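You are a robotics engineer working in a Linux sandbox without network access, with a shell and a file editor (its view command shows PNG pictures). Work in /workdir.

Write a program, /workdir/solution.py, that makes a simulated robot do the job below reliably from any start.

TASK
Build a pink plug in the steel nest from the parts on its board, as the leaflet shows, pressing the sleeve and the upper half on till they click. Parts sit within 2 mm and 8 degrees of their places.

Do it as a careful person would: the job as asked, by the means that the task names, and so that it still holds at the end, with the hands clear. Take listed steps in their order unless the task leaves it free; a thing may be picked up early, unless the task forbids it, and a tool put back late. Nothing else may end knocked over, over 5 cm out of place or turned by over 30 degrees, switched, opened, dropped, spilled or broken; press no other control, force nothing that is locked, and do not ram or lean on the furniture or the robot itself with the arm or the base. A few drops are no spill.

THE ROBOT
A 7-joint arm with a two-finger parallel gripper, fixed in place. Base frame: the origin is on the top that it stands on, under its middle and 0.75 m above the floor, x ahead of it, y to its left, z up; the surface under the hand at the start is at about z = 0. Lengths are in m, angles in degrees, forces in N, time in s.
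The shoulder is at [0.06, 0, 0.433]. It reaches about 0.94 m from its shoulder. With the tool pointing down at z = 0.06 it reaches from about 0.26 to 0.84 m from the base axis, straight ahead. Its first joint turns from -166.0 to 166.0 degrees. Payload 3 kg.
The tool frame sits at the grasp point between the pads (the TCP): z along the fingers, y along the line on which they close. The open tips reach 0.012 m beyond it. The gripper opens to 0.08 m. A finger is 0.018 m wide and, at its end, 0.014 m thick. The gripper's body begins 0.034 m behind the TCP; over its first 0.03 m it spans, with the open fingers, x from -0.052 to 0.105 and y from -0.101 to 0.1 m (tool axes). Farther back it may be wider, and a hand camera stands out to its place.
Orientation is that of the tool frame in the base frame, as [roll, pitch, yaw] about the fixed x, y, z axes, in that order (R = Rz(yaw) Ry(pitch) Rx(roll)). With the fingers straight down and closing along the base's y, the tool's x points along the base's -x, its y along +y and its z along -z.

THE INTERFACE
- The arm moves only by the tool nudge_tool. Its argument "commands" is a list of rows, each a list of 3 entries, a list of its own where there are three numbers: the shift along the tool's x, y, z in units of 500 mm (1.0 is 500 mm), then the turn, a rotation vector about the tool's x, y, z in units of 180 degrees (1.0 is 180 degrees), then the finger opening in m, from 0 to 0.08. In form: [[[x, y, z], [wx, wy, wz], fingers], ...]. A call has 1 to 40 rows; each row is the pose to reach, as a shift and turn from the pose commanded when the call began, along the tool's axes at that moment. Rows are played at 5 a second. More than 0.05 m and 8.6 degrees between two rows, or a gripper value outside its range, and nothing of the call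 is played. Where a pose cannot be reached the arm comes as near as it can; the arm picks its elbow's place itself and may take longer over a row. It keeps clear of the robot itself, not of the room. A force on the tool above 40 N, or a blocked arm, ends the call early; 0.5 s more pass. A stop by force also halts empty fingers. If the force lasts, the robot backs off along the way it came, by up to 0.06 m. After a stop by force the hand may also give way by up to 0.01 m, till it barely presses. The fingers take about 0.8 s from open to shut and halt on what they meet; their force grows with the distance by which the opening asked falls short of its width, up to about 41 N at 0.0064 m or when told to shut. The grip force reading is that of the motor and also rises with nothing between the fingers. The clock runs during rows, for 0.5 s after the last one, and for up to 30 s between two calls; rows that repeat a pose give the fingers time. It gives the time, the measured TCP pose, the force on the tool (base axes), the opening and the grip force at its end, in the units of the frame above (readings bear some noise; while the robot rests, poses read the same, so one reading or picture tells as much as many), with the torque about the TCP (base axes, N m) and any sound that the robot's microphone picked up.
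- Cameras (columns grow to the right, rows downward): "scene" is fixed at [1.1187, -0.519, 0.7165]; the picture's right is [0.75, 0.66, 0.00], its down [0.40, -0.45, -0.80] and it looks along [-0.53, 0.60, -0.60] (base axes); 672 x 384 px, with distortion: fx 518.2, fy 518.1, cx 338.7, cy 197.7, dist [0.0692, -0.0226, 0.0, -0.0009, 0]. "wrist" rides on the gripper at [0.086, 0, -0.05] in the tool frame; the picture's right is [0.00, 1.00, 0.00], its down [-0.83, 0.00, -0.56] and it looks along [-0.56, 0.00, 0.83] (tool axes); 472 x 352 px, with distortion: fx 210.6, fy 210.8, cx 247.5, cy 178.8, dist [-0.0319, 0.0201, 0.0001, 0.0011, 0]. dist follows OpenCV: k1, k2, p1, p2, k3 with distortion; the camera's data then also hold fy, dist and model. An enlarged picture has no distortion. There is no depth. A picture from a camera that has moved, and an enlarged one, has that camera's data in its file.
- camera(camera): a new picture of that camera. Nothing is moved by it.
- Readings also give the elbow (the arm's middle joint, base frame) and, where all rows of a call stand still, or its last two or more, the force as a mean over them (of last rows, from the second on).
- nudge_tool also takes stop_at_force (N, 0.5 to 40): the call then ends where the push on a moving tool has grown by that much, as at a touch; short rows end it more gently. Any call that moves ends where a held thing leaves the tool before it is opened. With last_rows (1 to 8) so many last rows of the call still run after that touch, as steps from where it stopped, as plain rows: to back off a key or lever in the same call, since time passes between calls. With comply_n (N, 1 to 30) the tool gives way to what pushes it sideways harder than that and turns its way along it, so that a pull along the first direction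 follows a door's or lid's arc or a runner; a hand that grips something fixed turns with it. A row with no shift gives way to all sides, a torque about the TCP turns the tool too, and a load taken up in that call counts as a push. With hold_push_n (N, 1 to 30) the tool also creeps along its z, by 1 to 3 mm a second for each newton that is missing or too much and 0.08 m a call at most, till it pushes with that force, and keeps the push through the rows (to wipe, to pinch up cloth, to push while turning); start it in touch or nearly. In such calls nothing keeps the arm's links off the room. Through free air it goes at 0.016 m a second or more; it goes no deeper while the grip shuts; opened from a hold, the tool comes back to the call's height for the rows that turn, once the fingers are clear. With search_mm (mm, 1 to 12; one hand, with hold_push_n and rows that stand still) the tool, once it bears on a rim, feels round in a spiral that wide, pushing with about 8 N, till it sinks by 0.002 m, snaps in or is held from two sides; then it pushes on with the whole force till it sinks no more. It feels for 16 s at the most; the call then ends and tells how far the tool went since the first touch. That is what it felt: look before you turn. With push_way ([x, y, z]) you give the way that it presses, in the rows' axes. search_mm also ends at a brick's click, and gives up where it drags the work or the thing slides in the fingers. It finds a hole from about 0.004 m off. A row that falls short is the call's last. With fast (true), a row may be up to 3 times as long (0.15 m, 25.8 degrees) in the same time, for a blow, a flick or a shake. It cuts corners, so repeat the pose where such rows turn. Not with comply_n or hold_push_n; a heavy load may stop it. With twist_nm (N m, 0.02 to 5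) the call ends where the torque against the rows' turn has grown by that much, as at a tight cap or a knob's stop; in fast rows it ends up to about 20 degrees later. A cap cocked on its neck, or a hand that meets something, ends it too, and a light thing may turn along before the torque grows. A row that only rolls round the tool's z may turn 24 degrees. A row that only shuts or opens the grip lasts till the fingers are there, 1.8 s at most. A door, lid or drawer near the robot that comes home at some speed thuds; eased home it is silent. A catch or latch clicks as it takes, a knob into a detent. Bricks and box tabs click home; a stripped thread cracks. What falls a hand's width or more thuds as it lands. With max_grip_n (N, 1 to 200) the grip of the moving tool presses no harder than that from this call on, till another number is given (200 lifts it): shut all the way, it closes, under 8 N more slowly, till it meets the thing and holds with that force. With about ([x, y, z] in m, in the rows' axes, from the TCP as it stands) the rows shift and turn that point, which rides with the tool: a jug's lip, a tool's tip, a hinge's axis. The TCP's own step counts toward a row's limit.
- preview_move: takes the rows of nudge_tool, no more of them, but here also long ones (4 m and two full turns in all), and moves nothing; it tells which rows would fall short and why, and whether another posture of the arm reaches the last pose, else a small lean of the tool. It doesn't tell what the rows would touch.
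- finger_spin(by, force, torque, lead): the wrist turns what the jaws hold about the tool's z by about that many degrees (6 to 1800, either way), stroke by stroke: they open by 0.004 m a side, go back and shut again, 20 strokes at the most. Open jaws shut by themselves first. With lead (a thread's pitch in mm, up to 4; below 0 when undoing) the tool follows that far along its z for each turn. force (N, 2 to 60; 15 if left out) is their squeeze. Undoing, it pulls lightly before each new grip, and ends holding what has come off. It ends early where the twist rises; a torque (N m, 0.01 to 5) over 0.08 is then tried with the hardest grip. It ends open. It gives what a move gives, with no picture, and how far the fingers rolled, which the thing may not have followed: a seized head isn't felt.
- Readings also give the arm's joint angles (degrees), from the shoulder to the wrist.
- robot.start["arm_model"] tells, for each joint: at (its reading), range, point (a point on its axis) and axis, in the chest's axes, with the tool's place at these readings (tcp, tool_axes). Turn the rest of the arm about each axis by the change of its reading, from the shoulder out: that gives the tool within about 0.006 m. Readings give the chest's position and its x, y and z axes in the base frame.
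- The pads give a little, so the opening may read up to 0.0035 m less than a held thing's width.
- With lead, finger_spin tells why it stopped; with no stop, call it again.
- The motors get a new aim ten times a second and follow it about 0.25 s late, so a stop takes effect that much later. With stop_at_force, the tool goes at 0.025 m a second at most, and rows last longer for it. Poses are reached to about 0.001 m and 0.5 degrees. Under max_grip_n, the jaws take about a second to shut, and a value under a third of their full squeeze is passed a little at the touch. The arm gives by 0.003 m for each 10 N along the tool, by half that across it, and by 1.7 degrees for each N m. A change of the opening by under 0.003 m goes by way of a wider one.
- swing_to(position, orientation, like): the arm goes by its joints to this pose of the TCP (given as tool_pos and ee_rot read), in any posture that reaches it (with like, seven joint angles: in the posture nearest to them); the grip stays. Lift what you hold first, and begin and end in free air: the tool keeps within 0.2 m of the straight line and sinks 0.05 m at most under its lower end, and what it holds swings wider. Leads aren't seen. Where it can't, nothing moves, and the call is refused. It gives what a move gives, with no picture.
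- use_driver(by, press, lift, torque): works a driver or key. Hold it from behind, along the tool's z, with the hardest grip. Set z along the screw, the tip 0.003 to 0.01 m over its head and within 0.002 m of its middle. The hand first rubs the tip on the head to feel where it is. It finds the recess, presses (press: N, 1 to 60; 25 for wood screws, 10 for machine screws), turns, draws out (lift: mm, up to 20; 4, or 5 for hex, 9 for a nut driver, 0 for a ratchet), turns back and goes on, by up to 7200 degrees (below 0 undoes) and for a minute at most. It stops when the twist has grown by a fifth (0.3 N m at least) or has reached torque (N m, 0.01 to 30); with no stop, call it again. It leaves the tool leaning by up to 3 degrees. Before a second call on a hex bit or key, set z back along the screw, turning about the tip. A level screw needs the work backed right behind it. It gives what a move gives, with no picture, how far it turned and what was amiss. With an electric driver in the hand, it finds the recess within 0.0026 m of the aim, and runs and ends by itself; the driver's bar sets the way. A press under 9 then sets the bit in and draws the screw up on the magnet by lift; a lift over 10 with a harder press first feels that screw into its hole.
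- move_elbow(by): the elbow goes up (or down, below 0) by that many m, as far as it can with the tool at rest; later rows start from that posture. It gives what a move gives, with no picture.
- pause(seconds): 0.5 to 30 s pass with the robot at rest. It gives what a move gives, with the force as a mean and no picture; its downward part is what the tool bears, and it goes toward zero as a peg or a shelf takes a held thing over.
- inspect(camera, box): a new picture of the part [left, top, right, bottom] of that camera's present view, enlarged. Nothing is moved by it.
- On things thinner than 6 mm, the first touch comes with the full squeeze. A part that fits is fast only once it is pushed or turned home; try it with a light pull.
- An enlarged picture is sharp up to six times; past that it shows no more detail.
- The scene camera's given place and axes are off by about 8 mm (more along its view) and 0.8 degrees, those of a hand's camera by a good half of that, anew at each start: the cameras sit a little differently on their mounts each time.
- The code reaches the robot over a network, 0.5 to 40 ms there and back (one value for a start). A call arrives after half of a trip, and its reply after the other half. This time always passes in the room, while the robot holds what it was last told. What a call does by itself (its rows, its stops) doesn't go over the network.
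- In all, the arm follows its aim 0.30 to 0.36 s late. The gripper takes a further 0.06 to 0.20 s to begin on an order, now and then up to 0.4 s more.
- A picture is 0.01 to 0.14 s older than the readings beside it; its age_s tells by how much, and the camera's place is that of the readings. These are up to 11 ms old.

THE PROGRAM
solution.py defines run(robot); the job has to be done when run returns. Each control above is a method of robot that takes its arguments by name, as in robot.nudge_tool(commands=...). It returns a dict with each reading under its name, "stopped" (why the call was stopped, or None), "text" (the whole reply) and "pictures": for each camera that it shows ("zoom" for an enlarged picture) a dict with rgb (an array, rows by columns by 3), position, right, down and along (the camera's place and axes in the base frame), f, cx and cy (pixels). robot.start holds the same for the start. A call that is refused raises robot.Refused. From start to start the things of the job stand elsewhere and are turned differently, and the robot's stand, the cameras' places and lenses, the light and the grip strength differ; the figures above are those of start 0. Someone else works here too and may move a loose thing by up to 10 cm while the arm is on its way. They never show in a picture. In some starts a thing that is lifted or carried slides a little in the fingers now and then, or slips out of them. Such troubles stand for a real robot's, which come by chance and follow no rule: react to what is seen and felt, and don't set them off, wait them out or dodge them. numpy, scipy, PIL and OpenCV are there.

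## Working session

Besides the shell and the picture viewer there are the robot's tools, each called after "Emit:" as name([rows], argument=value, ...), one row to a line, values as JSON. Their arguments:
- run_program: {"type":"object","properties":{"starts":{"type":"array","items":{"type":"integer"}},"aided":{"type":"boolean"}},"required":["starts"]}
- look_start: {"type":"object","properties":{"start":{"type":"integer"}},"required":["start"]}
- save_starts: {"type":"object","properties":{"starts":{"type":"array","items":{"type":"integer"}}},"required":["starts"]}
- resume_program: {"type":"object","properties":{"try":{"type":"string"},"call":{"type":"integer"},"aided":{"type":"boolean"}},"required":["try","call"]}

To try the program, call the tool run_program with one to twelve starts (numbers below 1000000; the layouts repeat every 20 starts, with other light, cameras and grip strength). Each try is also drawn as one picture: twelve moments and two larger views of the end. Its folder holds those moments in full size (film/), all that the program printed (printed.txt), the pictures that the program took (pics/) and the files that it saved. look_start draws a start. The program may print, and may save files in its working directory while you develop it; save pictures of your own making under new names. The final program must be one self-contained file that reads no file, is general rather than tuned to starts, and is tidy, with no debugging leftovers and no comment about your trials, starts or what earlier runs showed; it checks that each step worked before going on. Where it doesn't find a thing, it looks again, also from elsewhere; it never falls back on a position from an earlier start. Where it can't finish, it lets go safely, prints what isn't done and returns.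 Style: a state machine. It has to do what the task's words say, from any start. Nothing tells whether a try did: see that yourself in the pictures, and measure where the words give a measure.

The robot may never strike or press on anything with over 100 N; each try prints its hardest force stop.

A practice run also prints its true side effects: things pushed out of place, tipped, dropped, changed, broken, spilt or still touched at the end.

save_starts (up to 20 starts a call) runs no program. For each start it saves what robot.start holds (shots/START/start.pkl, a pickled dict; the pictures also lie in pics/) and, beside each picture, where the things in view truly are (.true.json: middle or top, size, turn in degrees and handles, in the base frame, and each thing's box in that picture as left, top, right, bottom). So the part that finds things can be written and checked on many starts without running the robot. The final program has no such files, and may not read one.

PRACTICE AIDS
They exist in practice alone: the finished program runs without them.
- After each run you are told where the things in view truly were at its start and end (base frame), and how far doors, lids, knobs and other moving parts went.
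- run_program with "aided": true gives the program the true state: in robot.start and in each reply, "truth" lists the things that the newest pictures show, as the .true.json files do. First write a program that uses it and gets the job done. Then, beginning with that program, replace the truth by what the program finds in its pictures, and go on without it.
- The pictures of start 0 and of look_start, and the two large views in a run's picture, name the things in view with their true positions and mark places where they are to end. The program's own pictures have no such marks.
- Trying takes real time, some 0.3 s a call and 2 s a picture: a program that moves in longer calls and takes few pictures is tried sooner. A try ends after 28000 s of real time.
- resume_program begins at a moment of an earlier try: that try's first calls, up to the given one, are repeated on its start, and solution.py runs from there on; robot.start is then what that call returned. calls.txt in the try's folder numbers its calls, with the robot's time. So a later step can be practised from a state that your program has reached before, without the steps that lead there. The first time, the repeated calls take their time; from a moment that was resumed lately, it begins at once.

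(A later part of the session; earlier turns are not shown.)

```bash
cd /workdir && cat src/f_job.py
```

```text
# ---------------------------------------------------------------- the job, as a state machine

LOWER_SEAT = flat(0, -1.52, NEST_FLOOR)
LOOKOUT = pose((440, 0, 380), (0, 25, 0)) @ FLIP     # from here the hand camera overlooks the table
TRAVEL = 42.0       # the hand and its load travel at least this high over the board
GLIMPSED = 0.45     # the share of its edges that a partly covered or shaded thing must show
LEVEL, LOOSE, STILL = (2, 2, 0.5, 0.2, 0.2, 3), (1, 1, 1, 2, 2, 2), (1, 1, 0.3, 0.3, 0.3, 2)
TILES = [np.array(tile) for tile in product((0, -120, 120, -230), (0, -130, 130))]
MAX_TROUBLES, MAX_GRASPS = 10, 12      # for each part


class Job:
    """Each state is a method that returns the name of the next state."""

    def __init__(self, robot):
        self.robot, self.arm = robot, Arm(robot)
        self.parts = kit()
        self.lower = self.part = self.parts[0]
        self.nest = self.seat_seen = None
        self.surveyed = False

    # ------------------------------------------------------------ what is known

    def things(self):
        """The shapes on the table, but for the part in work, with their poses."""
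        return [(BOARD, self.nest), (NEST, self.nest)] + [(p.shape, p.T) for p in self.parts if p is not self.part]

    def relief(self, margin):
        return Relief(self.nest, self.things(), margin)

    def seat(self):
        return (self.nest @ LOWER_SEAT if self.part is self.lower else self.lower.T) @ self.part.seat

    def near_seat(self, distance, angle):
        miss = inv(self.seat()) @ self.part.T
        return np.linalg.norm(miss[:3, 3]) < distance and angle_of(miss) < angle

    def turn_to(self, part):
        """Makes this the part in work. Each part keeps what was last heard of it."""
        self.part.clicked = self.arm.clicked
        self.part, self.arm.clicked = part, part.clicked

    def base(self):
        """The shape that the part is lined up with, and its pose."""
        return (NEST, self.nest) if self.part.shape in (LOWER, UPPER) else (LOWER, self.lower.T)

    def hiders(self, view, shape, T):
        """What may stand between the camera and a shape with this pose."""
        near = [(other, P) for other, P in self.things()
                if other is BOARD or (other is not shape or shape is PIN) and np.linalg.norm((P - T)[:2, 3]) < 75]
        if self.part.held is not None:
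            near.append((self.part.shape, view.tool(self.arm.M) @ self.part.held))
        return near + self.arm.fingers(view)

    # ------------------------------------------------------------ seeing

    def see(self, view, shape, T, slack, reach=0.0, more_hiders=()):
        """The pose of a thing that lies within reach of T, and its support."""
        M = self.arm.M
        sighting = Sighting(view, shape, Guess(T, slack), hiders=self.hiders(view, shape, T) + list(more_hiders))
        if reach:
            trials = [turned(T, (0, 0, yaw), shape.middle) for yaw in range(-9, 10, 3)]
            best, = best_of(slide(sighting, M, trials, pose(move(T, shape.middle)), reach, 0.4))
            sighting.guess = Guess(best, slack)
        fit([sighting], Guess(M))
        return sighting.guess.T, sighting.support(M)

    def see_nest(self, T):
        """The pose of the nest, if it lies near T and either way round, and its support."""
        arm = self.arm
        trials = [T @ flat(yaw=yaw + half) for yaw in range(-10, 11, 2) for half in (0, 180)]
        T, = best_of(slide(Sighting(arm.look(T[:3, 3], 110), NEST, None), arm.M, trials, T @ flat(z=14), 50, 1.0))
        sighting = Sighting(arm.look(T[:3, 3], 80), NEST, Guess(T, (5, 5, 3, 0.2, 0.2, 3)))
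        fit([sighting], Guess(arm.M), (2, 1, 0.5))
        return sighting.guess.T, sighting.support(arm.M)

    def see_part(self, radius, reach):
        """Measures anew where the part lies, and tells whether it is there."""
        part = self.part
        view = self.arm.look(move(part.T, part.shape.middle), radius)
        T, support = self.see(view, part.shape, part.T, LEVEL if part.at_home else LOOSE, reach)
        if support > SEEN:
            part.T = T
        return support > SEEN

    def see_held(self, view):
        """Measures anew how the part sits in the fingers, in which it may have slid."""
        arm, part = self.arm, self.part
        self.check_grip()
        hiders = arm.fingers(view) + [(NEST, self.nest)]
        sightings = [Sighting(view, part.shape, Guess(part.held, (0.7, 0.7, 0.7, 2, 2, 2)), True, hiders)]
        middle = move(part.held, part.shape.middle)
        trials = [turned(part.held, (0, lean, 0), part.shape.middle) for lean in range(-24, 25, 6)]
        for T in best_of(slide(sightings[0], arm.M, trials, facing_camera(middle), 7, 0.3), 2):
            sightings.append(Sighting(view, part.shape, Guess(T, (3, 3, 3, 5, 5, 5)), True, hiders))
        for sighting in sightings:
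            fit([sighting], Guess(arm.M))
        supports = [s.support(arm.M) + 0.05 * (s is sightings[0]) for s in sightings]
        if max(supports) < SEEN:
            raise Trouble("it is not seen between the fingers")
        part.held = part.righted(sightings[np.argmax(supports)].guess.T, (0, 0, -1))

    def holds(self):
        return self.part.held is not None and abs(self.arm.gap - self.part.hold.width) < 3

    def check_grip(self):
        if not self.holds():
            raise Trouble("the fingers do not hold it")

    def sits(self):
        """Looks whether the part is on its seat, in doubt from two more sides."""
        part, seat = self.part, self.seat()
        shape, place = self.base()
        for side in (0, -40, 40):
            if side:
                self.look_from(seat[:3, 3], (0, side, 55))
            view = self.arm.look(move(seat, part.shape.middle), 32)
            expected = self.see(view, shape, place, STILL, 3, [(part.shape, seat)])[0] @ inv(place) @ seat
            T, support = self.see(view, part.shape, expected, STILL, 2)
            part.T = seat @ inv(expected) @ T
            if support > SEEN and self.near_seat(*part.play):
                return True
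        return False

    def spots(self, tile, known):
        """Where on this tile of the table something like the part shows, known things aside; the likeliest first."""
        arm, shape = self.arm, self.part.shape
        view = arm.look(tile[:3, 3], 100)
        if shape in (LOWER, UPPER):
            trials = lying(shape, self.part.rests, tile[:3, 3])
            found = slide(Sighting(view, shape, None), arm.M, trials, tile, 75, 0.9)
            found = [(score, pose(move(T, shape.middle))) for score, T in found if score > 0.2]
        else:
            found = yellow_spots(view, arm.M, tile, 80)
        eye = view.camera(arm.M)[:3, 3]
        for other, P in known:
            found = [(score, T) for score, T in found
                     if not other.hides(move(inv(P), eye), move(inv(P), [1.1 * T[:3, 3] - 0.1 * eye]), 2).any()]
        return [T[:3, 3] for T in best_of(found, 3, 12, 180)]

    # ------------------------------------------------------------ moving

    def over(self, tool):
        """The pose straight above, at the height for travel."""
        points = hand_points(self.arm.opening)
        if self.part.held is not None:
            points = np.vstack([points, move(self.part.held, self.part.shape.corners)])
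        return raised(tool, max(0.0, TRAVEL - move(inv(self.nest) @ tool, points)[:, 2].min()))

    def way_over(self, tool):
        """The waypoints to the place over the pose. The hand turns only where it is well clear of the leaflet."""
        way = [self.over(self.arm.aim), self.over(tool)]
        if angle_of(inv(way[0]) @ way[1]) > 15:
            way[1:1] = [pose(self.nest[:3, 0] * min(0, TURN_END - (inv(self.nest) @ T)[0, 3])) @ T for T in way]
        return way

    def rise(self):
        arm = self.arm
        arm.go(raised(arm.aim, 8), step=4)
        arm.go(self.over(arm.aim))

    def look_from(self, spot, offset):
        """Takes the hand to this offset from the spot, or as near to there as it can and may go."""
        x, y = move(inv(self.nest), spot)[:2] + offset[:2]
        for shift in range(0, 200, 30):
            tool = self.nest @ flat(min(x + shift, 115), np.clip(y, -90, 90), offset[2]) @ FLIP
            if self.arm.reaches(*self.way_over(tool)):
                return self.arm.go(*self.way_over(tool))

    def let_go(self):
        self.part.T = self.arm.T @ self.part.held
        self.arm.grip(self.part.hold.width + 6)
        self.part.held = None
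        self.rise()

    def press(self, limit):
        """Presses down in steps, till it clicks or the force has reached the limit."""
        arm, clicked = self.arm, self.arm.clicked
        for _ in range(int(limit / 2.5) + 3):
            if arm.clicked > clicked or arm.force[2] > limit:
                break
            arm.play([raised(arm.aim, -1)] * 3, give=30)

    def choose_grasp(self):
        part, seat = self.part, self.seat()
        out_of_reach = []
        for grasp in grasps(part, part.T, seat, self.relief(1.0), self.relief(0.5)):
            if any(angle_of(inv(other) @ grasp.tool) < 6 for other in out_of_reach):
                continue
            way = [*self.way_over(grasp.tool), raised(grasp.tool, -3)]
            if grasp.direct:
                last = seat @ inv(part.T) @ grasp.tool
                way += [self.over(grasp.tool), self.over(last), last]
            if self.arm.reaches(*way):
                return grasp
            out_of_reach.append(grasp.tool)
        raise Trouble("the hand cannot get at it")

    def fits_in(self):
        """Tells whether the part can go on its seat as it is held."""
        part, seat = self.part, self.seat()
        tool = seat @ inv(part.held)
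        return insertable(part.held, part.hold, seat, self.relief(0.5)) and self.arm.reaches(*self.way_over(tool), tool)

    def onward(self):
        """The state to go on with. A part in the fingers gets a second try and a new grip by turns."""
        if self.part.held is None:
            return "approach"
        return "carry" if self.part.troubles % 2 else "set_down"

    # ------------------------------------------------------------ states

    def survey(self):
        """Looks for the board from high up, in one direction after the other, and for the nest on it."""
        arm = self.arm
        arm.go(raised(arm.aim, max(0, 305 - arm.aim[2, 3])), give=0)
        ahead = np.clip(np.degrees(np.arctan2(arm.aim[1, 3], arm.aim[0, 3])), -55, 55)
        for bearing in (ahead, 0, 55, -55):
            arm.go(flat(yaw=bearing) @ LOOKOUT, give=0)
            view = View(self.robot.camera(camera="wrist")["pictures"]["wrist"])
            for board in best_of(board_candidates(view), 3, 60, 180):
                board, support = self.see_nest(board)
                above = board @ flat(0, 0, 296, 180 * (not -90 < heading(board @ FLIP) < 90)) @ FLIP
                if support > GLIMPSED and arm.reaches(above):
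                    arm.go(above, give=0)
                    nest, support = self.see_nest(board)
                    if support > SEEN:
                        self.place_nest(nest)
                        return "calibrate"
        raise Trouble("the nest is not seen")

    def place_nest(self, T):
        old, self.nest = self.nest, T
        for part in self.parts:
            part.T = T @ (part.home if old is None else inv(old) @ part.T)

    def calibrate(self):
        """Finds out how the hand camera sits, from its pictures of the fingers and of the nest from three sides."""
        arm = self.arm
        nest, sightings = Guess(self.nest, (5, 5, 3, 0.2, 0.2, 3)), []
        if self.part.held is None:
            arm.opening = 30.0
        for yaw in (0, -90, 90):
            tool = nest.T @ flat(0, 0, 80, yaw) @ flat(20) @ FLIP
            if yaw and not arm.reaches(tool):
                continue
            arm.go(tool, give=GIVE * bool(yaw))
            if not sightings:
                pair = Shape([move(F, piece) for F in finger_poses(arm.gap) for piece in FINGER.pieces])
                sightings.append(Sighting(arm.look(arm.T[:3, 3], 28), pair, Guess(np.eye(4)), True))
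                shift, = best_of(slide(sightings[0], arm.M, [np.eye(4)], facing_camera(pair.middle), 14, 0.3))
                arm.mount.T = inv(MOUNT) @ inv(shift) @ MOUNT @ arm.M
                fit(sightings, arm.mount, (1.2, 0.8, 0.5, 0.3, 0.15))
            view = arm.look(move(nest.T, (0, 0, 25)), 40)
            rough = Sighting(view, NEST, None, hiders=arm.fingers(view))
            trials = [nest.T @ flat(yaw=turn) for turn in (-1.5, 0, 1.5)]
            T, = best_of(slide(rough, arm.M, trials, nest.T @ flat(z=25), 12, 0.5))
            rough.guess = Guess(T, (2, 2, 2, 0.3, 0.3, 1))
            fit([rough], Guess(arm.M), (1, 0.5, 0.3))
            camera = view.given @ arm.M
            view.jitter.T = inv(camera) @ nest.T @ inv(rough.guess.T) @ camera
            sightings.append(Sighting(view, NEST, nest, hiders=rough.hiders))
            nest.prior = nest.T.copy()
            fit(sightings, arm.mount, (0.5, 0.3, 0.15), jitter=True)
        if min(s.support(arm.M) for s in sightings[1:]) < GLIMPSED:
            raise Trouble("the nest is not where it was seen")
        self.place_nest(nest.T)
        self.surveyed = True
        return self.onward()

    def approach(self):
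        """Goes over the part and looks whether it is there."""
        if not self.part.at_home:
            return "search"
        grasp = self.choose_grasp()
        self.arm.opening = grasp.opening
        self.arm.go(*self.way_over(grasp.tool))
        return "grasp" if self.see_part(32, 8) else "search"

    def search(self):
        """Looks for the part where it was last, then all over the board and beside it, then from another side."""
        arm, part = self.arm, self.part
        arm.opening = 80.0
        last = move(inv(self.nest) @ part.T, part.shape.middle)[:2]
        self.look_from(self.nest[:3, 3], (60, 0, 150))
        self.surveyed = self.see(arm.look(self.nest[:3, 3], 70), NEST, self.nest, LEVEL, 3)[1] > GLIMPSED
        if not self.surveyed:
            raise Trouble("the nest is not where it was seen")
        at_home = [(TAG, self.nest)] + [(p.shape, p.T) for p in self.parts if p.at_home and p is not part]
        best, tried = Match(0, None, 0), []
        for offset, known in (((30, 0, 190), at_home), ((110, 70, 190), [])):
            for x, y in [last] + sorted(TILES, key=lambda tile: np.linalg.norm(tile - last)):
                tile = self.nest @ flat(x, y, 6)
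                self.look_from(tile[:3, 3], offset)
                for spot in self.spots(tile, known):
                    if best.support < SURE and all(np.linalg.norm(spot - other) > 10 for other in tried):
                        tried.append(spot)
                        best = max(best, self.examine(spot), key=score_of)
                if best.support > SURE:
                    break
            if best.support > 0.5:
                part.T, part.at_home = part.righted(best.T, (0, 0, 1)), False
                if self.near_seat(3.5, 15) and not part.pushed:
                    return "push_home"
                return "review" if np.linalg.norm((part.T - self.nest)[:2, 3]) > 45 else "grasp"
        raise Trouble("it is not found")

    def examine(self, spot):
        """Fits the part to pictures of the spot from three sides."""
        arm, part, views = self.arm, self.part, []
        for offset in ((80, 0, 80), (10, -60, 80), (10, 60, 80)):
            self.look_from(spot, offset)
            views.append(arm.look(spot, 40))
        return identify(views, arm.M, part.shape, part.rests, spot, self.things())

    def review(self):
        """Looks whether the parts put in before are still in place, and goes back to the first that is not."""
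        last = self.part
        for part in self.parts[:self.parts.index(last)]:
            self.turn_to(part)
            self.look_from(self.seat()[:3, 3], (0, 0, 45))
            part.seated = self.sits()
            if not part.seated:
                raise Trouble("it is no longer in its place")
        self.turn_to(last)
        return "grasp"

    def grasp(self):
        arm, part = self.arm, self.part
        part.grasps += 1
        if part.grasps > MAX_GRASPS:
            return "give_up"
        grasp = self.choose_grasp()
        held = inv(grasp.tool) @ part.T
        arm.opening = grasp.opening
        arm.go(*self.way_over(grasp.tool))
        arm.go(raised(grasp.tool, 10), step=10)
        if not self.see_part(26, 3) and part.at_home:
            raise Trouble("it is no longer there")
        tool = part.T @ inv(held)
        arm.go(raised(tool, 9), step=4)
        arm.feel(tool, 1.0, 3)
        if (arm.T - tool)[2, 3] > 2.5:
            raise Trouble("a finger met something")
        if grasp.direct:
            arm.settle(tool, (0.7, 0.7, 0.35))
        arm.grip(0, max_grip_n=part.grip)
        part.held, part.hold = inv(arm.T) @ part.T, grasp.hold
        part.held[1, 3] -= move(part.held, grasp.hold.centre)[1]
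        part.at_home = part.pushed = False
        self.check_grip()
        arm.clicked &= part.clicks and self.near_seat(5, 25)
        if arm.clicked:
            self.let_go()
            return "check"
        self.rise()
        return "carry"

    def carry(self):
        """Takes the part over its seat, if it is held so that it can go in."""
        arm, part, seat = self.arm, self.part, self.seat()
        self.see_held(arm.look(move(arm.T @ part.held, part.shape.middle), 26))
        if not self.fits_in():
            return "set_down"
        arm.go(*self.way_over(seat @ inv(part.held)))
        self.check_grip()
        shape, place = self.base()
        view = arm.look(move(place, (0, 0, shape.corners[:, 2].max())), 40)
        found, support = self.see(view, shape, place, LEVEL, 5)
        if support < GLIMPSED:
            self.surveyed = self.see(view, NEST, self.nest, LEVEL, 5)[1] > GLIMPSED
            raise Trouble("its seat is not seen")
        self.seat_seen = found @ inv(place) @ seat
        return "align"

    def set_down(self):
        """Lays the part on its stand or on the board, so that it can be taken anew."""
        arm, part = self.arm, self.part
        wide, tight, seat = self.relief(1.0), self.relief(0.5), self.seat()
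        stands = [other.home for other in self.parts if other.shape is part.shape and not other.at_home]
        verdicts = {}
        for _, tool, P in places(part, stands, self.relief(2.5))[:400]:
            if P.tobytes() not in verdicts:
                direct = [g.tool for g in grasps(part, P, seat, wide, tight) if g.direct and g.cost < 5]
                verdicts[P.tobytes()] = any(arm.reaches(*self.way_over(g), raised(g, -3)) for g in direct[:2])
            if verdicts[P.tobytes()] and arm.reaches(*self.way_over(tool), tool):
                arm.go(*self.way_over(tool))
                self.check_grip()
                arm.go(raised(tool, 8), step=10)
                arm.feel(raised(tool, -0.7), 0.6, 3)
                self.let_go()
                return "search"
        raise Trouble("there is no place to lay it")

    def align(self):
        """Lines the part up over its seat, by pictures that show both."""
        arm, part = self.arm, self.part
        shape, place = self.base()
        seat_on_base, planned = inv(place) @ self.seat(), part.held
        arm.go(raised(self.seat_seen, part.lift) @ inv(part.held), step=6)
        for _ in range(5):
            view = arm.look(move(arm.T @ part.held, part.shape.middle) - (0, 0, part.lift / 2), 26 + part.lift / 3)
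            self.see_held(view)
            if angle_of(inv(planned) @ part.held) > 3 and not self.fits_in():
                return "set_down"
            found, support = self.see(view, shape, self.seat_seen @ inv(seat_on_base), (1, 1, 0.2, 0, 0, 1))
            if support < GLIMPSED:
                raise Trouble("its seat is not seen")
            self.seat_seen = found @ seat_on_base
            step = inv(view.tool(arm.M)) @ raised(self.seat_seen, part.lift) @ inv(part.held)
            if (np.abs(step[:3, 3]) < part.slack).all() and angle_of(step) < 0.8:
                break
            arm.settle(arm.T @ step, part.slack)
        return "insert"

    def insert(self):
        arm, part = self.arm, self.part
        arm.feel(raised(arm.aim, -part.lift - 1.5), 0.6, 3)
        self.check_grip()
        if not arm.clicked:
            self.press(1.5)
        height = (arm.T @ part.held - self.seat_seen)[2, 3]
        if not arm.clicked and height > part.hold.leeway + 1:
            raise Trouble("it does not go in")
        self.let_go()
        return "push_home" if part.shape is UPPER or (part.clicks and not arm.clicked) else "check"

    def push_home(self):
        """Presses on the part with the shut fingers."""
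        arm, part = self.arm, self.part
        x, y, _ = move(part.T, part.shape.middle)
        tool = flat(x, y, move(part.T, part.shape.corners)[:, 2].max() + TIP, yaw_of(arm.aim @ FLIP)) @ FLIP
        arm.grip(0)
        arm.go(*self.way_over(tool))
        arm.go(raised(tool, 4), step=10)
        arm.feel(raised(tool, -2), 0.6, 3)
        self.press(min(10, part.force) if arm.clicked else part.force)
        part.pushed = True
        self.rise()
        arm.grip(36)
        return "check"

    def check(self):
        """Makes sure that the part sits in its place, and goes on to the next."""
        part = self.part
        part.seated = self.sits() and (self.arm.clicked or not part.clicks)
        if not part.seated:
            raise Trouble("it does not sit in its place")
        self.turn_to(next((other for other in self.parts if not other.seated), part))
        return "leave" if self.part.seated else "approach"

    def recover(self):
        """Rises clear after a step that failed, and goes on from what the fingers hold."""
        arm, part = self.arm, self.part
        part.troubles += 1
        if part.troubles > MAX_TROUBLES:
            return "give_up"
        if self.nest is None:
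            return "survey"
        if part.held is not None and not self.holds():
            part.T, part.held = pose(((part.T + arm.T) / 2)[:3, 3]), None
            arm.opening = min(80.0, arm.gap + 6)
        self.rise()
        return self.onward() if self.surveyed else "survey"

    def give_up(self):
        """Tells what is not done, and lays down what the fingers hold."""
        arm = self.arm
        print("Not in place:", ", ".join(part.name for part in self.parts if not part.seated))
        if self.holds():
            free = (tool for _, tool, _ in places(self.part, [], self.relief(1.0))[:200:10] if arm.reaches(tool))
            arm.go(*self.way_over(next(free, arm.aim)))
            arm.feel(raised(arm.aim, -TRAVEL - BOARD_THICK - 2), 1.5, 3)
            self.let_go()
        return "leave"

    def leave(self):
        self.arm.go(raised(self.arm.aim, 80), give=0)
        return None


def run(robot):
    job = Job(robot)
    state = "survey"
    while state:
        try:
            state = getattr(job, state)()
        except (Trouble, robot.Refused) as trouble:
            print(f"{job.part.name}, {state}: {trouble}")
            state = None if state in ("give_up", "leave") else "recover"
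```

```bash
cd /workdir && cat src/z_debug.py src/x_slip.py summ.py && ls runs | tail -30
```

```text
# ---- development harness (not part of the final program)
import pickle, builtins, time, traceback
LOG=open('log.txt','w')
def log(*a): builtins.print(*a,file=LOG,flush=True)
def print(*a): log('!!',*a); builtins.print(*a)
np.set_printoptions(suppress=True,linewidth=200)
def show(T): return np.round(np.r_[T[:3,3],rotvec_of(T)],2)
NAMES=('lower plug half','terminal pin','cord sleeve','upper plug half','steel plug nest','plug work board')
NAME={id(LOWER):'low',id(UPPER):'up',id(PIN):'pin',id(SLEEVE):'slv',id(NEST):'nest'}
class Spy:
    def __init__(s,r): s.r=r; s.start=r.start; s.Refused=r.Refused; s.n=0; s.known={}; s.t=0; s.last=r.start
    def __getattr__(s,name):
        def f(**k):
            rep=getattr(s.r,name)(**k); s.n+=1; s.t=rep.get('t',s.t); s.truth=rep.get('truth',getattr(s,'truth',None))
            if name=='nudge_tool':
                s.last=rep
                if rep.get('stopped') or rep.get('heard') or np.linalg.norm(rep['ft_force'])>2.6:
                    log('      call',s.n,s.t,'F',rep.get('mean force',rep['ft_force']),'z',rep['tool_pos'][2],'gap',rep['finger_gap'],rep.get('heard'),(rep.get('stopped') or '')[:60])
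                for a,b in rep.items():
                    if 'out of reach' in a: log('      SHORT call',s.n,str(b)[:120],rep['tool_pos'],rep['joint angles'])
            if name=='preview_move' and rep.get('would fall short'): log('      preview',str(rep['would fall short'])[:110])
            return rep
        return f
N=[0]
def overlay(name,s,mount,scale=1.5):
    v=s.view
    im=cv2.resize((v.rgb[:,:,::-1]*255).astype(np.uint8),None,fx=scale,fy=scale,interpolation=cv2.INTER_CUBIC)
    s.select(mount)
    if len(s.point)>=5:
        uv=v.pixels(move(s.frame(mount)@s.guess.T,s.point)); off,w,_,_=s.measure(mount,0.15)
        for p,k in zip(uv,w): cv2.circle(im,tuple(((p+0.5)*scale*16-8).astype(int)),14,(0,255,0) if k>0.15 else (255,0,0),-1,cv2.LINE_AA,4)
    N[0]+=1; cv2.putText(im,f'{N[0]} {name}',(5,25),0,0.8,(0,0,255),2); cv2.imwrite(f'o{N[0]:03d}_{name}.jpg',im); return N[0]
JOB=[None]
def wrap(cls,name,after=None,before=None):
    f=getattr(cls,name)
    def g(s,*a,**k):
        if before: before(s,*a,**k)
        r=f(s,*a,**k)
        if after: after(s,r,*a,**k)
        return r
    setattr(cls,name,g)
def after_see(j,r,view,shape,T,*a,**k):
    n=overlay(NAME[id(shape)],Sighting(view,shape,Guess(r[0]),hiders=j.hiders(view,shape,T)),j.arm.M)
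    log('    see',n,NAME[id(shape)],show(inv(j.nest)@r[0]),round(r[1],2))
def after_held(j,r,view):
    s=Sighting(view,j.part.shape,Guess(j.part.held),True,j.arm.fingers(view)); n=overlay('held',s,j.arm.M)
    log('    held',n,show(inv(j._h)@j.part.held),round(s.support(j.arm.M),2),'bite',round(bite_of(j.part.held,j.part.hold),2),'gap',round(j.arm.gap,1),
        'vs seat',show(inv(j.seat_seen)@view.tool(j.arm.M)@j.part.held) if j.state=='align' else '')
wrap(Job,'see',after_see)
wrap(Job,'see_nest',lambda j,r,T:log('    nest?',show(T),show(r[0]),round(r[1],2)))
wrap(Job,'see_held',after_held,lambda j,v:setattr(j,'_h',j.part.held.copy()))
wrap(Job,'choose_grasp',lambda j,g:log('    grasp',round(g.cost,1),'axis',np.round(g.hold.axis,1),g.hold.width,'direct',g.direct,'open',g.opening,show(inv(j.nest)@g.tool@FLIP)))
wrap(Job,'let_go',None,lambda j:log('    let go at',show(inv(j.nest)@j.arm.T@j.part.held),'vs seat',None if j.seat_seen is None else show(inv(j.seat_seen)@j.arm.T@j.part.held),j.arm.force,j.arm.clicked))
wrap(Arm,'settle',lambda a,r,T,sl:log('    settle',a.robot.n-a._n,(inv(T)@a.T)[:3,3].round(2)),lambda a,*x:setattr(a,'_n',a.robot.n))
wrap(Job,'calibrate',lambda j,r:log('    mount',show(j.arm.M),'nest',show(j.nest)))
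def after_examine(j,r,spot):
    log('    examine',move(inv(j.nest),spot).round(),'->',show(inv(j.nest)@r.T),'tilt',round(tilt_of(r.T@inv(j.part.home))),round(r.score),round(r.support,2))
wrap(Job,'examine',after_examine)
def before_state(name):
    def f(j):
        j.state=name; JOB[0]=j
        log(f'{name} [{j.part.name}] call {j.robot.n} t {j.robot.t} cpu {time.process_time():.0f}')
    return f
for _n in 'survey calibrate approach search review grasp carry set_down align insert push_home check recover give_up leave'.split():
    wrap(Job,_n,None,before_state(_n))
_run=run
EXTRA=[]
def run(robot):
    _run(Spy(robot))
    for f in EXTRA: f(JOB[0])
RNG=[None]; DONE=set(); P_DROP=0.6; LEANS=[0,0,25,40]
_carry=Job.carry
def carry(j):
    a,part=j.arm,j.part
    if RNG[0] is None: RNG[0]=np.random.default_rng(int(j.robot.start['pictures']['scene']['rgb'].sum())%100000)
    rng=RNG[0]
    if part.name not in DONE:
        DONE.add(part.name)
        if rng.random()<P_DROP:
            tool=j.over(j.seat()@inv(part.held)); start=a.aim
            s=rng.uniform(0,0.3) if rng.random()<0.4 else rng.uniform(0.3,1.0)
            lean=rng.choice(LEANS) if part.shape is PIN else 0
            T=j.over(pose((tool-start)[:3,3]*s*(1,1,0)+np.r_[rng.normal(0,5,2),0])@start@pose(rotvec=(0,lean,0)))
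            if not j.relief(1).allows(T) or not a.reaches(T): T=start
            a.go(T); a.grip(part.hold.width+10); a.go(raised(a.aim,10)); a.grip(0)
            log('DROP',part.name,round(s,2),lean,(inv(j.nest)@a.T)[:3,3].round())
    return _carry(j)
Job.carry=carry
import sys,re,glob
for d in sorted(glob.glob(f'runs/{sys.argv[1]}_start*'),key=lambda d:int(d.split('start')[1])):
    L=open(d+'/log.txt').read().split('\n')
    slides=[]
    for l in L:
        m=re.match(r'\s+held \d+ \[([^\]]*)\]',l)
        if m:
            v=[float(x) for x in m[1].split()]
            if max(map(abs,v[:3]))>1.5 or max(map(abs,v[3:]))>4: slides.append([round(x) for x in v])
    sup={}
    for l in L:
        m=re.match(r'\s+(see \d+ (\w+) \[[^\]]*\]|held \d+ \[[^\]]*\]) ([\d.]+)',l)
        if m: k=m[2] or 'held'; sup[k]=min(sup.get(k,1),float(m[3]))
    st=[l.split()[0] for l in L if re.match(r'[a-z_]+ \[',l)]
    print(d.split('start')[1],'|',[l for l in L if re.match(r'[a-z_]+ \[',l)][-1],'| short',sum('SHORT' in l for l in L),'snap',sum(' snap' in l for l in L),'pop',sum(' pop' in l for l in L),'search',st.count('search'),'set_down',st.count('set_down'),sup,'slides',slides)
020_start17
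020_start18
020_start2
020_start3
020_start6
021_start17
022_start17
023_start11
024_start20
024_start31
024_start33
025_start0
025_start1
025_start4
025_start5
025_start7
025_start8
026_start40
026_start41
026_start42
026_start43
026_start44
026_start45
026_start46
026_start47
026_start48
026_start49
026_start50
026_start51
032_start51
```

```bash
cd /workdir && for s in 42 46 49; do echo == $s; awk '/^approach \[upper/{f=1} f' runs/026_start$s/log.txt | cut -c1-210 | head -48; done
```

```text
== 42
approach [upper half] call 128 t 149.8 cpu 9
    grasp 0.6 axis [1. 0. 0.] 27.3 direct True open 37.3 [-115.     42.4    23.76    0.     -0.     90.  ]
    see 41 up [-115.18   38.31   18.31   -0.03 -179.99   -0.  ] 0.74
grasp [upper half] call 131 t 154.4 cpu 9
    grasp 0.6 axis [1. 0. 0.] 27.3 direct True open 37.3 [-115.18   42.31   24.15    0.01    0.01   89.98]
    see 42 up [-115.27   38.46   18.18    0.03 -179.98    0.  ] 0.74
    settle 1 [-0.27  0.28  0.12]
carry [upper half] call 141 t 167.8 cpu 9
    held 43 [-0.05  0.29  0.    0.34  0.35  0.12] 0.79 bite 2.33 gap 27.3 vs seat 
    see 44 nest [-0.03 -0.03  0.17  0.01  0.03 -0.02] 0.87
align [upper half] call 145 t 170.3 cpu 10
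    held 45 [ 0.01 -0.15  0.12 -0.65  0.    0.02] 0.6 bite 2.26 gap 27.3 vs seat [-0.51 -0.3  -7.53 -0.4  -0.19 -0.01]
    see 46 nest [-0.28 -0.06  0.13  0.01  0.03  0.04] 0.84
    settle 2 [-0.26  0.28  0.19]
    held 47 [-0.01 -0.08  0.03 -0.24  0.21  0.03] 0.73 bite 2.19 gap 27.3 vs seat [-0.04  0.26 -7.66 -0.24  0.29  0.1 ]
    see 48 nest [-0.06 -0.07  0.03  0.01  0.03 -0.03] 0.86
insert [upper half] call 150 t 174.7 cpu 11
      call 151 177.5 F [-0.7, -0.1, 0.2] z 0.057 gap 0.0273 None stopped in row 10: the force on the tool changed by as much 
!! upper half, insert: it does not go in
recover [upper half] call 152 t 178.8 cpu 11
carry [upper half] call 154 t 181.4 cpu 11
    held 49 [ 0.01 -0.09 -0.03 -0.04 -0.22 -0.02] 0.73 bite 2.27 gap 27.3 vs seat 
    see 50 nest [ 0.01 -0.11 -0.06  0.01  0.03  0.03] 0.86
align [upper half] call 158 t 183.1 cpu 11
    held 51 [-0.03  0.18 -0.08  0.57  0.34  0.01] 0.67 bite 2.23 gap 27.3 vs seat [ 0.32  0.23 -8.37  0.56  0.    0.06]
    see 52 nest [-0.16 -0.05 -0.02  0.01  0.03 -0.02] 0.87
insert [upper half] call 160 t 184.6 cpu 12
      call 161 188.0 F [-0.4, 0.2, 1.9] z 0.0555 gap 0.0273 None stopped in row 13: the force on the tool changed by as much 
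!! upper half, insert: it does not go in
recover [upper half] call 161 t 188.0 cpu 12
set_down [upper half] call 163 t 190.6 cpu 12
      call 168 199.0 F [0.4, -0.3, 0.3] z 0.033 gap 0.0273 None stopped in row 16: the force on the tool changed by as much 
    let go at [-114.61   38.69   18.39    0.42 -179.79    0.29] vs seat [114.76  39.21  19.43   0.16   0.2   -0.72] [ 0.4 -0.3  0.3] False
search [upper half] call 171 t 202.9 cpu 12
    see 53 nest [ 0.03  0.14 -0.56  0.11  0.08 -0.  ] 0.78
      SHORT call 176 row 6 (row 6: joint 4 at its end (1 is at the shoulder); short by 0.006 m and 0.0 degrees) [0.3547, 0.0503, 0.1913] [14.8, -6.1, -5.8, 173.9, -1.0, 11.9, 10.1]
      SHORT call 177 row 1 (row 1: joint 4 at its end (1 is at the shoulder); short by 0.005 m and 0.0 degrees) [0.3549, 0.0502, 0.1912] [14.8, -6.0, -5.9, 173.8, -0.8, 12.0, 10.0]
      SHORT call 178 row 1 (row 1: joint 4 at its end (1 is at the shoulder); short by 0.006 m and 0.0 degrees) [0.3543, 0.0506, 0.191] [14.9, -6.1, -5.8, 173.9, -0.8, 12.0, 10.1]
      SHORT call 179 row 4 (row 4: the arm would meet the robot's body; short by 0.004 m and 0.0 degrees) [0.3348, 0.0555, 0.1966] [61.0, -17.1, -66.1, 173.8, -50.3, 20.1, 44.1]
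      SHORT call 180 row 1 (row 1: the arm would meet the robot's body; short by 0.003 m and 0.0 degrees) [0.335, 0.0556, 0.1966] [61.2, -17.1, -65.8, 173.6, -49.9, 20.7, 44.1]
      SHORT call 181 row 1 (row 1: the arm would meet the robot's body; short by 0.005 m and 0.0 degrees) [0.335, 0.0556, 0.1966] [61.2, -17.1, -65.8, 173.7, -49.9, 20.7, 44.1]
      preview row 2 (row 2: joint 4 at its end (1 is at the shoulder); short by 0.085 m and 0.0 degrees; another posture of 
      preview row 2 (row 2: joint 4 at its end (1 is at the shoulder); short by 0.098 m and 0.0 degrees; another posture of 
      preview row 2 (row 2: joint 4 at its end (1 is at the shoulder); short by 0.116 m and 0.0 degrees; another posture of 
      SHORT call 187 row 3 (row 3: the arm can't take that pose from this posture; short by 0.023 m and 0.0 degrees) [0.3623, 0.0561, 0.1746] [96.4, -2.7, -91.4, 171.5, -17.8, 8.5, 22.6]
    examine [-113.   39.    6.] -> [-122.26   33.98   26.35    3.05  174.81   -5.29] tilt 6 29 0.37
    examine [-105.   49.    6.] -> [-114.32   38.99   18.09    0.64 -179.32   -0.02] tilt 1 853 0.78
review [upper half] call 204 t 263.9 cpu 53
== 46
approach [upper half] call 169 t 199.8 cpu 10
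    grasp 0.5 axis [1. 0. 0.] 27.3 direct True open 37.3 [-115.     42.4    23.76   -0.     -0.     90.  ]
    see 53 up [-114.95   37.82   18.68   -0.17 -179.99   -0.01] 0.77
grasp [upper half] call 172 t 204.3 cpu 10
    grasp 0.5 axis [1. 0. 0.] 27.3 direct True open 37.3 [-114.94   41.82   24.52    0.01   -0.     89.89]
    see 54 up [-114.93   37.92   19.07   -0.12 -179.96    0.01] 0.72
    settle 1 [ 0.2   0.02 -0.1 ]
carry [upper half] call 182 t 217.8 cpu 10
    held 55 [-0.02 -0.08  0.28  0.31  0.2  -0.04] 0.76 bite 2.05 gap 27.0 vs seat 
    see 56 nest [ 0.22 -0.55  0.4   0.01  0.06 -0.12] 0.82
align [upper half] call 186 t 220.3 cpu 11
    held 57 [ 0.02 -0.11  0.13 -0.71 -0.19  0.03] 0.73 bite 2.01 gap 27.0 vs seat [-0.63 -0.27 -8.31 -0.8  -0.02 -0.06]
    see 58 nest [ 0.27 -0.21  0.52  0.01  0.06 -0.06] 0.79
    settle 3 [ 0.02  0.24 -0.55]
    held 59 [-0.01 -0.05  0.01 -0.12  0.07 -0.03] 0.77 bite 1.99 gap 27.0 vs seat [ 0.45 -0.   -8.62  0.04  0.3  -0.03]
    see 60 nest [ 0.07 -0.38  0.52  0.01  0.06 -0.06] 0.74
insert [upper half] call 192 t 226.2 cpu 11
      call 193 228.9 F [-0.1, -0.2, 0.1] z 0.0576 gap 0.027 None stopped in row 10: the force on the tool changed by as much 
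      call 194 230.2 F [-0.51, -0.2, 2.6] z 0.0575 gap 0.027 None 
!! upper half, insert: it does not go in
recover [upper half] call 194 t 230.2 cpu 11
carry [upper half] call 196 t 233.0 cpu 11
    held 61 [ 0.02  0.2  -0.15  1.05 -0.04  0.01] 0.88 bite 2.08 gap 27.0 vs seat 
    see 62 nest [ 0.19 -0.39  0.66  0.02  0.06 -0.1 ] 0.82
align [upper half] call 200 t 234.7 cpu 12
    held 63 [-0.01  0.03  0.02 -0.07  0.02  0.01] 0.89 bite 2.07 gap 27.0 vs seat [ 0.32  0.26 -7.58  0.08  0.01 -0.06]
    see 64 nest [ 0.04 -0.43  0.61  0.02  0.06 -0.06] 0.77
insert [upper half] call 202 t 236.2 cpu 12
      call 203 238.8 F [0.0, 0.4, 0.9] z 0.0581 gap 0.027 None stopped in row 9: the force on the tool changed by as much a
!! upper half, insert: it does not go in
recover [upper half] call 204 t 240.1 cpu 12
set_down [upper half] call 206 t 242.7 cpu 12
      call 211 249.9 F [-0.4, 0.3, -0.4] z 0.0361 gap 0.027 None stopped in row 10: the force on the tool changed by as much 
    let go at [-115.16   38.48   21.63   -0.08 -179.99    0.1 ] vs seat [114.96  40.38  16.95   0.08  -0.     0.03] [-0.4  0.3 -0.4] False
search [upper half] call 214 t 254.0 cpu 13
    see 65 nest [-0.48  0.12 -0.77  0.11  0.07 -0.1 ] 0.78
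    examine [-114.   38.    6.] -> [-115.67   39.08   18.63    0.55 -179.36    0.23] tilt 1 1069 0.84
review [upper half] call 229 t 268.8 cpu 25
    see 66 nest [0.01 0.05 0.24 0.06 0.16 0.34] 0.8
    see 67 low [ 0.46 -1.78 22.22 -0.    0.13  0.4 ] 0.73
    see 68 low [ 0.47 -2.04 22.25 -0.14 -0.07  0.2 ] 0.75
    see 69 pin [ 6.33 20.22 24.26 -0.17 -0.05  1.76] 0.9
    see 70 low [ 0.72 -2.03 22.04 -0.15 -0.04  0.27] 0.69
    see 71 pin [-5.77 20.63 24.05 -0.14 -0.04  0.08] 0.94
    see 72 low [ 0.82 -1.67 21.97 -0.12  0.04 -0.01] 0.78
    see 73 slv [  1.05 -30.77  29.96  -0.09   0.04  -0.39] 0.87
grasp [upper half] call 241 t 286.7 cpu 26
    grasp 0.5 axis [1. 0. 0.] 27.3 direct True open 37.3 [-115.63   43.09   24.46    0.39    0.62   90.35]
== 49
approach [upper half] call 135 t 161.8 cpu 8
    grasp 0.5 axis [1. 0. 0.] 27.3 direct True open 37.3 [-115.     42.4    23.76    0.     -0.     90.  ]
    see 43 up [-114.77   38.08   18.17    0.03  179.99    0.09] 0.77
grasp [upper half] call 138 t 166.6 cpu 8
    grasp 0.5 axis [1. 0. 0.] 27.3 direct True open 37.3 [-114.77   42.07   24.02    0.04   -0.05   89.98]
    see 44 up [-114.99   38.39   17.75    0.02  179.96    0.12] 0.68
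    settle 1 [-0.16 -0.23  0.02]
carry [upper half] call 148 t 180.8 cpu 9
    held 45 [-0.05  0.04  0.03  0.41  0.    0.13] 0.8 bite 2.48 gap 27.1 vs seat 
    see 46 nest [ 0.14 -0.18  0.14 -0.03 -0.   -0.08] 0.91
align [upper half] call 152 t 183.4 cpu 9
    held 47 [-0.02 -0.14 -0.11  0.15  0.02 -0.07] 0.78 bite 2.59 gap 27.1 vs seat [ 0.35 -0.61 -9.19  0.37  0.17  0.11]
    see 48 nest [-0.01 -0.03  0.16 -0.03 -0.   -0.08] 0.9
    settle 1 [-0.06  0.26 -0.04]
    held 49 [-0.06 -0.27 -0.18  0.17  0.13 -0.18] 0.77 bite 2.78 gap 27.1 vs seat [ 0.17  0.06 -8.08 -0.18  0.24 -0.06]
    see 50 nest [ 0.17  0.02  0.18 -0.03 -0.   -0.08] 0.91
    settle 4 [-0.18  0.01  0.03]
    held 51 [ 0.09  0.18  0.12 -0.13 -0.18  0.22] 0.77 bite 2.63 gap 27.1 vs seat [ 0.45  0.03 -8.09  0.07 -0.28  0.15]
    see 52 nest [-0.22 -0.08  0.23 -0.03 -0.   -0.08] 0.91
insert [upper half] call 161 t 192.6 cpu 10
      call 162 196.1 F [0.0, 0.0, 1.4] z 0.0549 gap 0.0271 None stopped in row 14: the force on the tool changed by as much 
!! upper half, insert: it does not go in
recover [upper half] call 163 t 197.4 cpu 10
carry [upper half] call 165 t 200.1 cpu 10
    held 53 [ 0.02  0.1   0.06 -0.03 -0.06  0.01] 0.77 bite 2.56 gap 27.1 vs seat 
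    see 54 nest [ 0.19 -0.14  0.13 -0.02 -0.   -0.11] 0.9
align [upper half] call 169 t 202.0 cpu 11
    held 55 [-0.08 -0.18 -0.12  0.09  0.19 -0.16] 0.77 bite 2.71 gap 27.1 vs seat [ 0.13  0.57 -8.24 -0.24  0.19 -0.04]
    see 56 nest [ 0.08 -0.03  0.19 -0.02 -0.   -0.07] 0.9
    settle 2 [-0.12 -0.01  0.31]
    held 57 [ 0.04  0.01  0.01 -0.02 -0.04  0.05] 0.76 bite 2.7 gap 27.1 vs seat [ 0.02  0.1  -7.7   0.14 -0.19  0.07]
    see 58 nest [ 0.12 -0.1   0.2  -0.02 -0.   -0.09] 0.9
insert [upper half] call 174 t 206.7 cpu 11
      call 175 210.7 F [0.3, 1.0, 1.3] z 0.0527 gap 0.0271 snap stopped in row 16: the force on the tool changed by as much 
    let go at [  0.46  -1.61  38.44  -0.12 179.82  -0.58] vs seat [ 0.11 -0.23 -0.44  0.29 -0.16  0.06] [0.3 1.  1.3] True
push_home [upper half] call 178 t 215.1 cpu 11
      call 182 222.7 F [1.3, 0.0, 0.3] z 0.0592 gap 0.0 None stopped in row 10: the force on the tool changed by as much 
      call 183 223.9 F [-1.01, 0.06, 2.75] z 0.0592 gap 0.0 None 
      call 184 225.2 F [-1.49, -0.56, 5.51] z 0.0591 gap 0.0 None 
      call 185 226.4 F [-2.26, -0.32, 8.61] z 0.059 gap 0.0 None 
      call 186 227.7 F [-3.24, -0.78, 11.7] z 0.059 gap 0.0 None 
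check [upper half] call 189 t 232.1 cpu 11
    see 59 nest [ 0.17 -0.04  0.04 -0.05 -0.05 -0.06] 0.88
    see 60 up [  0.56  -1.71  38.12  -0.07 179.9    0.41] 0.76
leave [upper half] call 190 t 232.1 cpu 12
```

```bash
cd /workdir && for s in 40 41 42 43 44 45 46 47 49 50; do echo == $s; grep -E "^check|see [0-9]+ (low|nest) " runs/026_start$s/log.txt | awk '/^check/{c=$0; getline; print c " :: " $0}' | cut -c1-170; done
```

```text
== 40
check [lower half] call 37 t 50.2 cpu 3 ::     see 7 nest [ 0.08  1.08  0.12 -0.05  0.02 -0.16] 0.66
check [first pin] call 85 t 110.4 cpu 6 ::     see 23 low [-0.39 -1.52 22.68 -0.06 -0.02 -0.3 ] 0.72
check [second pin] call 120 t 153.8 cpu 7 ::     see 35 low [ 0.28 -1.44 22.7   0.11 -0.01  0.13] 0.67
check [sleeve] call 149 t 189.7 cpu 8 ::     see 45 low [ 1.34 -0.9  22.59  0.23 -0.03  0.26] 0.6
check [upper half] call 184 t 238.2 cpu 10 ::     see 53 nest [-0.17  0.52  0.52  0.17  0.09  0.09] 0.69
== 41
check [lower half] call 48 t 59.6 cpu 5 ::     see 13 nest [-0.19 -0.09  0.18 -0.05 -0.    0.01] 0.89
check [first pin] call 74 t 91.8 cpu 6 ::     see 21 low [ 0.51 -1.29 21.94 -0.05 -0.03 -0.05] 0.8
check [second pin] call 118 t 141.6 cpu 8 ::     see 37 low [ 0.42 -1.98 21.94 -0.05  0.   -0.09] 0.74
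check [sleeve] call 145 t 171.7 cpu 9 ::     see 47 low [ 0.22 -1.58 21.92 -0.09  0.03 -0.56] 0.73
check [upper half] call 191 t 233.2 cpu 11 ::     see 57 nest [ 0.25 -0.44  0.17 -0.02 -0.    0.03] 0.9
== 42
check [lower half] call 49 t 59.3 cpu 5 ::     see 13 nest [-0.21  0.01  0.11 -0.04  0.    0.05] 0.9
check [first pin] call 74 t 89.9 cpu 6 ::     see 21 low [-0.21 -1.15 22.13 -0.03  0.01  0.03] 0.71
check [second pin] call 99 t 117.8 cpu 7 ::     see 29 low [-0.24 -1.81 21.97 -0.1   0.13 -0.22] 0.75
check [sleeve] call 127 t 149.8 cpu 9 ::     see 39 low [ 0.39 -1.8  21.99 -0.11  0.02 -0.06] 0.65
check [upper half] call 252 t 333.9 cpu 56 ::     see 69 nest [ 0.06 -0.02  0.05 -0.19  0.   -0.01] 0.84
== 43
check [lower half] call 43 t 56.2 cpu 4 ::     see 11 nest [-0.06 -0.43  0.24 -0.03  0.   -0.01] 0.85
check [first pin] call 70 t 88.8 cpu 6 ::     see 21 low [ 0.31 -1.94 22.15 -0.01 -0.08 -0.37] 0.7
check [second pin] call 121 t 150.1 cpu 8 ::     see 37 low [ 0.64 -2.27 21.99 -0.09  0.   -0.41] 0.67
check [sleeve] call 145 t 179.5 cpu 9 ::     see 45 low [ 0.73 -2.15 21.89 -0.1   0.02 -0.15] 0.68
check [upper half] call 180 t 227.3 cpu 10 ::     see 53 nest [ 0.31 -0.47  0.31  0.03  0.03 -0.  ] 0.85
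== 44
check [lower half] call 37 t 47.9 cpu 3 ::     see 7 nest [ 0.28 -0.29  0.65  0.06 -0.07 -0.19] 0.89
check [first pin] call 89 t 113.1 cpu 5 ::     see 23 low [ 0.04 -2.01 22.34 -0.18 -0.05  0.16] 0.74
check [second pin] call 137 t 172.0 cpu 7 ::     see 39 low [ 0.39 -2.05 22.22 -0.24 -0.   -0.24] 0.75
check [sleeve] call 161 t 200.1 cpu 8 ::     see 47 low [ 0.84 -1.18 22.04 -0.12 -0.01 -0.02] 0.81
check [upper half] call 202 t 256.4 cpu 11 ::     see 59 nest [ 0.28 -0.25  0.72  0.09 -0.03 -0.24] 0.89
== 45
check [lower half] call 62 t 97.6 cpu 18 ::     see 9 nest [ 0.1  -0.44  0.07  0.09  0.15  0.04] 0.95
check [first pin] call 107 t 156.1 cpu 23 ::     see 16 low [-0.43 -2.92 21.9  -0.04  0.01 -0.29] 0.76
check [second pin] call 142 t 198.1 cpu 24 ::     see 28 low [-0.09 -2.44 21.81  0.02 -0.   -0.16] 0.74
check [sleeve] call 166 t 227.5 cpu 25 ::     see 36 low [ 0.17 -2.49 21.79  0.    0.02  0.02] 0.75
check [upper half] call 203 t 278.6 cpu 27 ::     see 46 nest [ 0.53 -1.56 -0.05  0.09  0.15 -0.03] 0.92
== 46
check [lower half] call 40 t 50.7 cpu 4 ::     see 7 nest [ 0.15 -0.11  0.28 -0.04 -0.   -0.03] 0.8
check [first pin] call 84 t 103.5 cpu 6 ::     see 21 low [ 0.2  -1.49 22.23 -0.18 -0.09 -0.15] 0.75
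check [second pin] call 134 t 161.5 cpu 8 ::     see 37 low [ 0.55 -2.06 22.13 -0.15 -0.05  0.09] 0.76
check [sleeve] call 168 t 199.8 cpu 9 ::     see 51 low [ 0.82 -1.58 22.1  -0.04 -0.03  0.01] 0.67
check [upper half] call 274 t 337.0 cpu 28 ::     see 81 nest [ 0.34 -0.26  0.37  0.12  0.   -0.01] 0.82
== 47
check [lower half] call 40 t 53.1 cpu 3 ::     see 7 nest [ 0.03 -0.32  0.01 -0.07 -0.02 -0.  ] 0.93
check [first pin] call 76 t 99.8 cpu 5 ::     see 17 low [-0.12 -1.97 21.99 -0.03  0.05  0.1 ] 0.72
check [second pin] call 115 t 148.1 cpu 6 ::     see 29 low [ 0.28 -2.03 21.88 -0.08  0.03 -0.27] 0.7
check [sleeve] call 144 t 182.6 cpu 8 ::     see 39 low [ 0.82 -1.87 21.88 -0.06  0.01  0.17] 0.75
check [upper half] call 191 t 246.8 cpu 10 ::     see 51 nest [ 0.15 -0.26  0.11 -0.02 -0.    0.02] 0.91
== 49
check [lower half] call 39 t 48.7 cpu 3 ::     see 7 nest [-0.07  0.07  0.12 -0.11 -0.08 -0.05] 0.88
check [first pin] call 67 t 83.1 cpu 5 ::     see 17 low [ 0.01 -1.99 22.02 -0.1  -0.06 -0.58] 0.77
check [second pin] call 106 t 129.2 cpu 7 ::     see 31 low [ 0.68 -1.07 21.92 -0.1  -0.   -0.16] 0.73
check [sleeve] call 134 t 161.8 cpu 8 ::     see 41 low [ 0.54 -0.99 21.92 -0.09 -0.02 -0.11] 0.69
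check [upper half] call 189 t 232.1 cpu 11 ::     see 59 nest [ 0.17 -0.04  0.04 -0.05 -0.05 -0.06] 0.88
== 50
check [lower half] call 39 t 51.5 cpu 4 ::     see 7 nest [-0.08 -0.19 -0.11 -0.19  0.   -0.  ] 0.89
check [first pin] call 64 t 82.6 cpu 5 ::     see 15 low [ 0.04 -1.84 21.65 -0.04  0.13  0.07] 0.75
check [second pin] call 89 t 112.2 cpu 6 ::     see 23 low [ 0.27 -1.72 21.73 -0.03  0.08  0.06] 0.76
check [sleeve] call 115 t 143.3 cpu 7 ::     see 33 low [ 0.23 -1.36 21.81 -0.02  0.04  0.14] 0.68
check [upper half] call 156 t 199.9 cpu 10 ::     see 45 nest [ 0.1  -0.1  -0.04 -0.1   0.02 -0.02] 0.88
```

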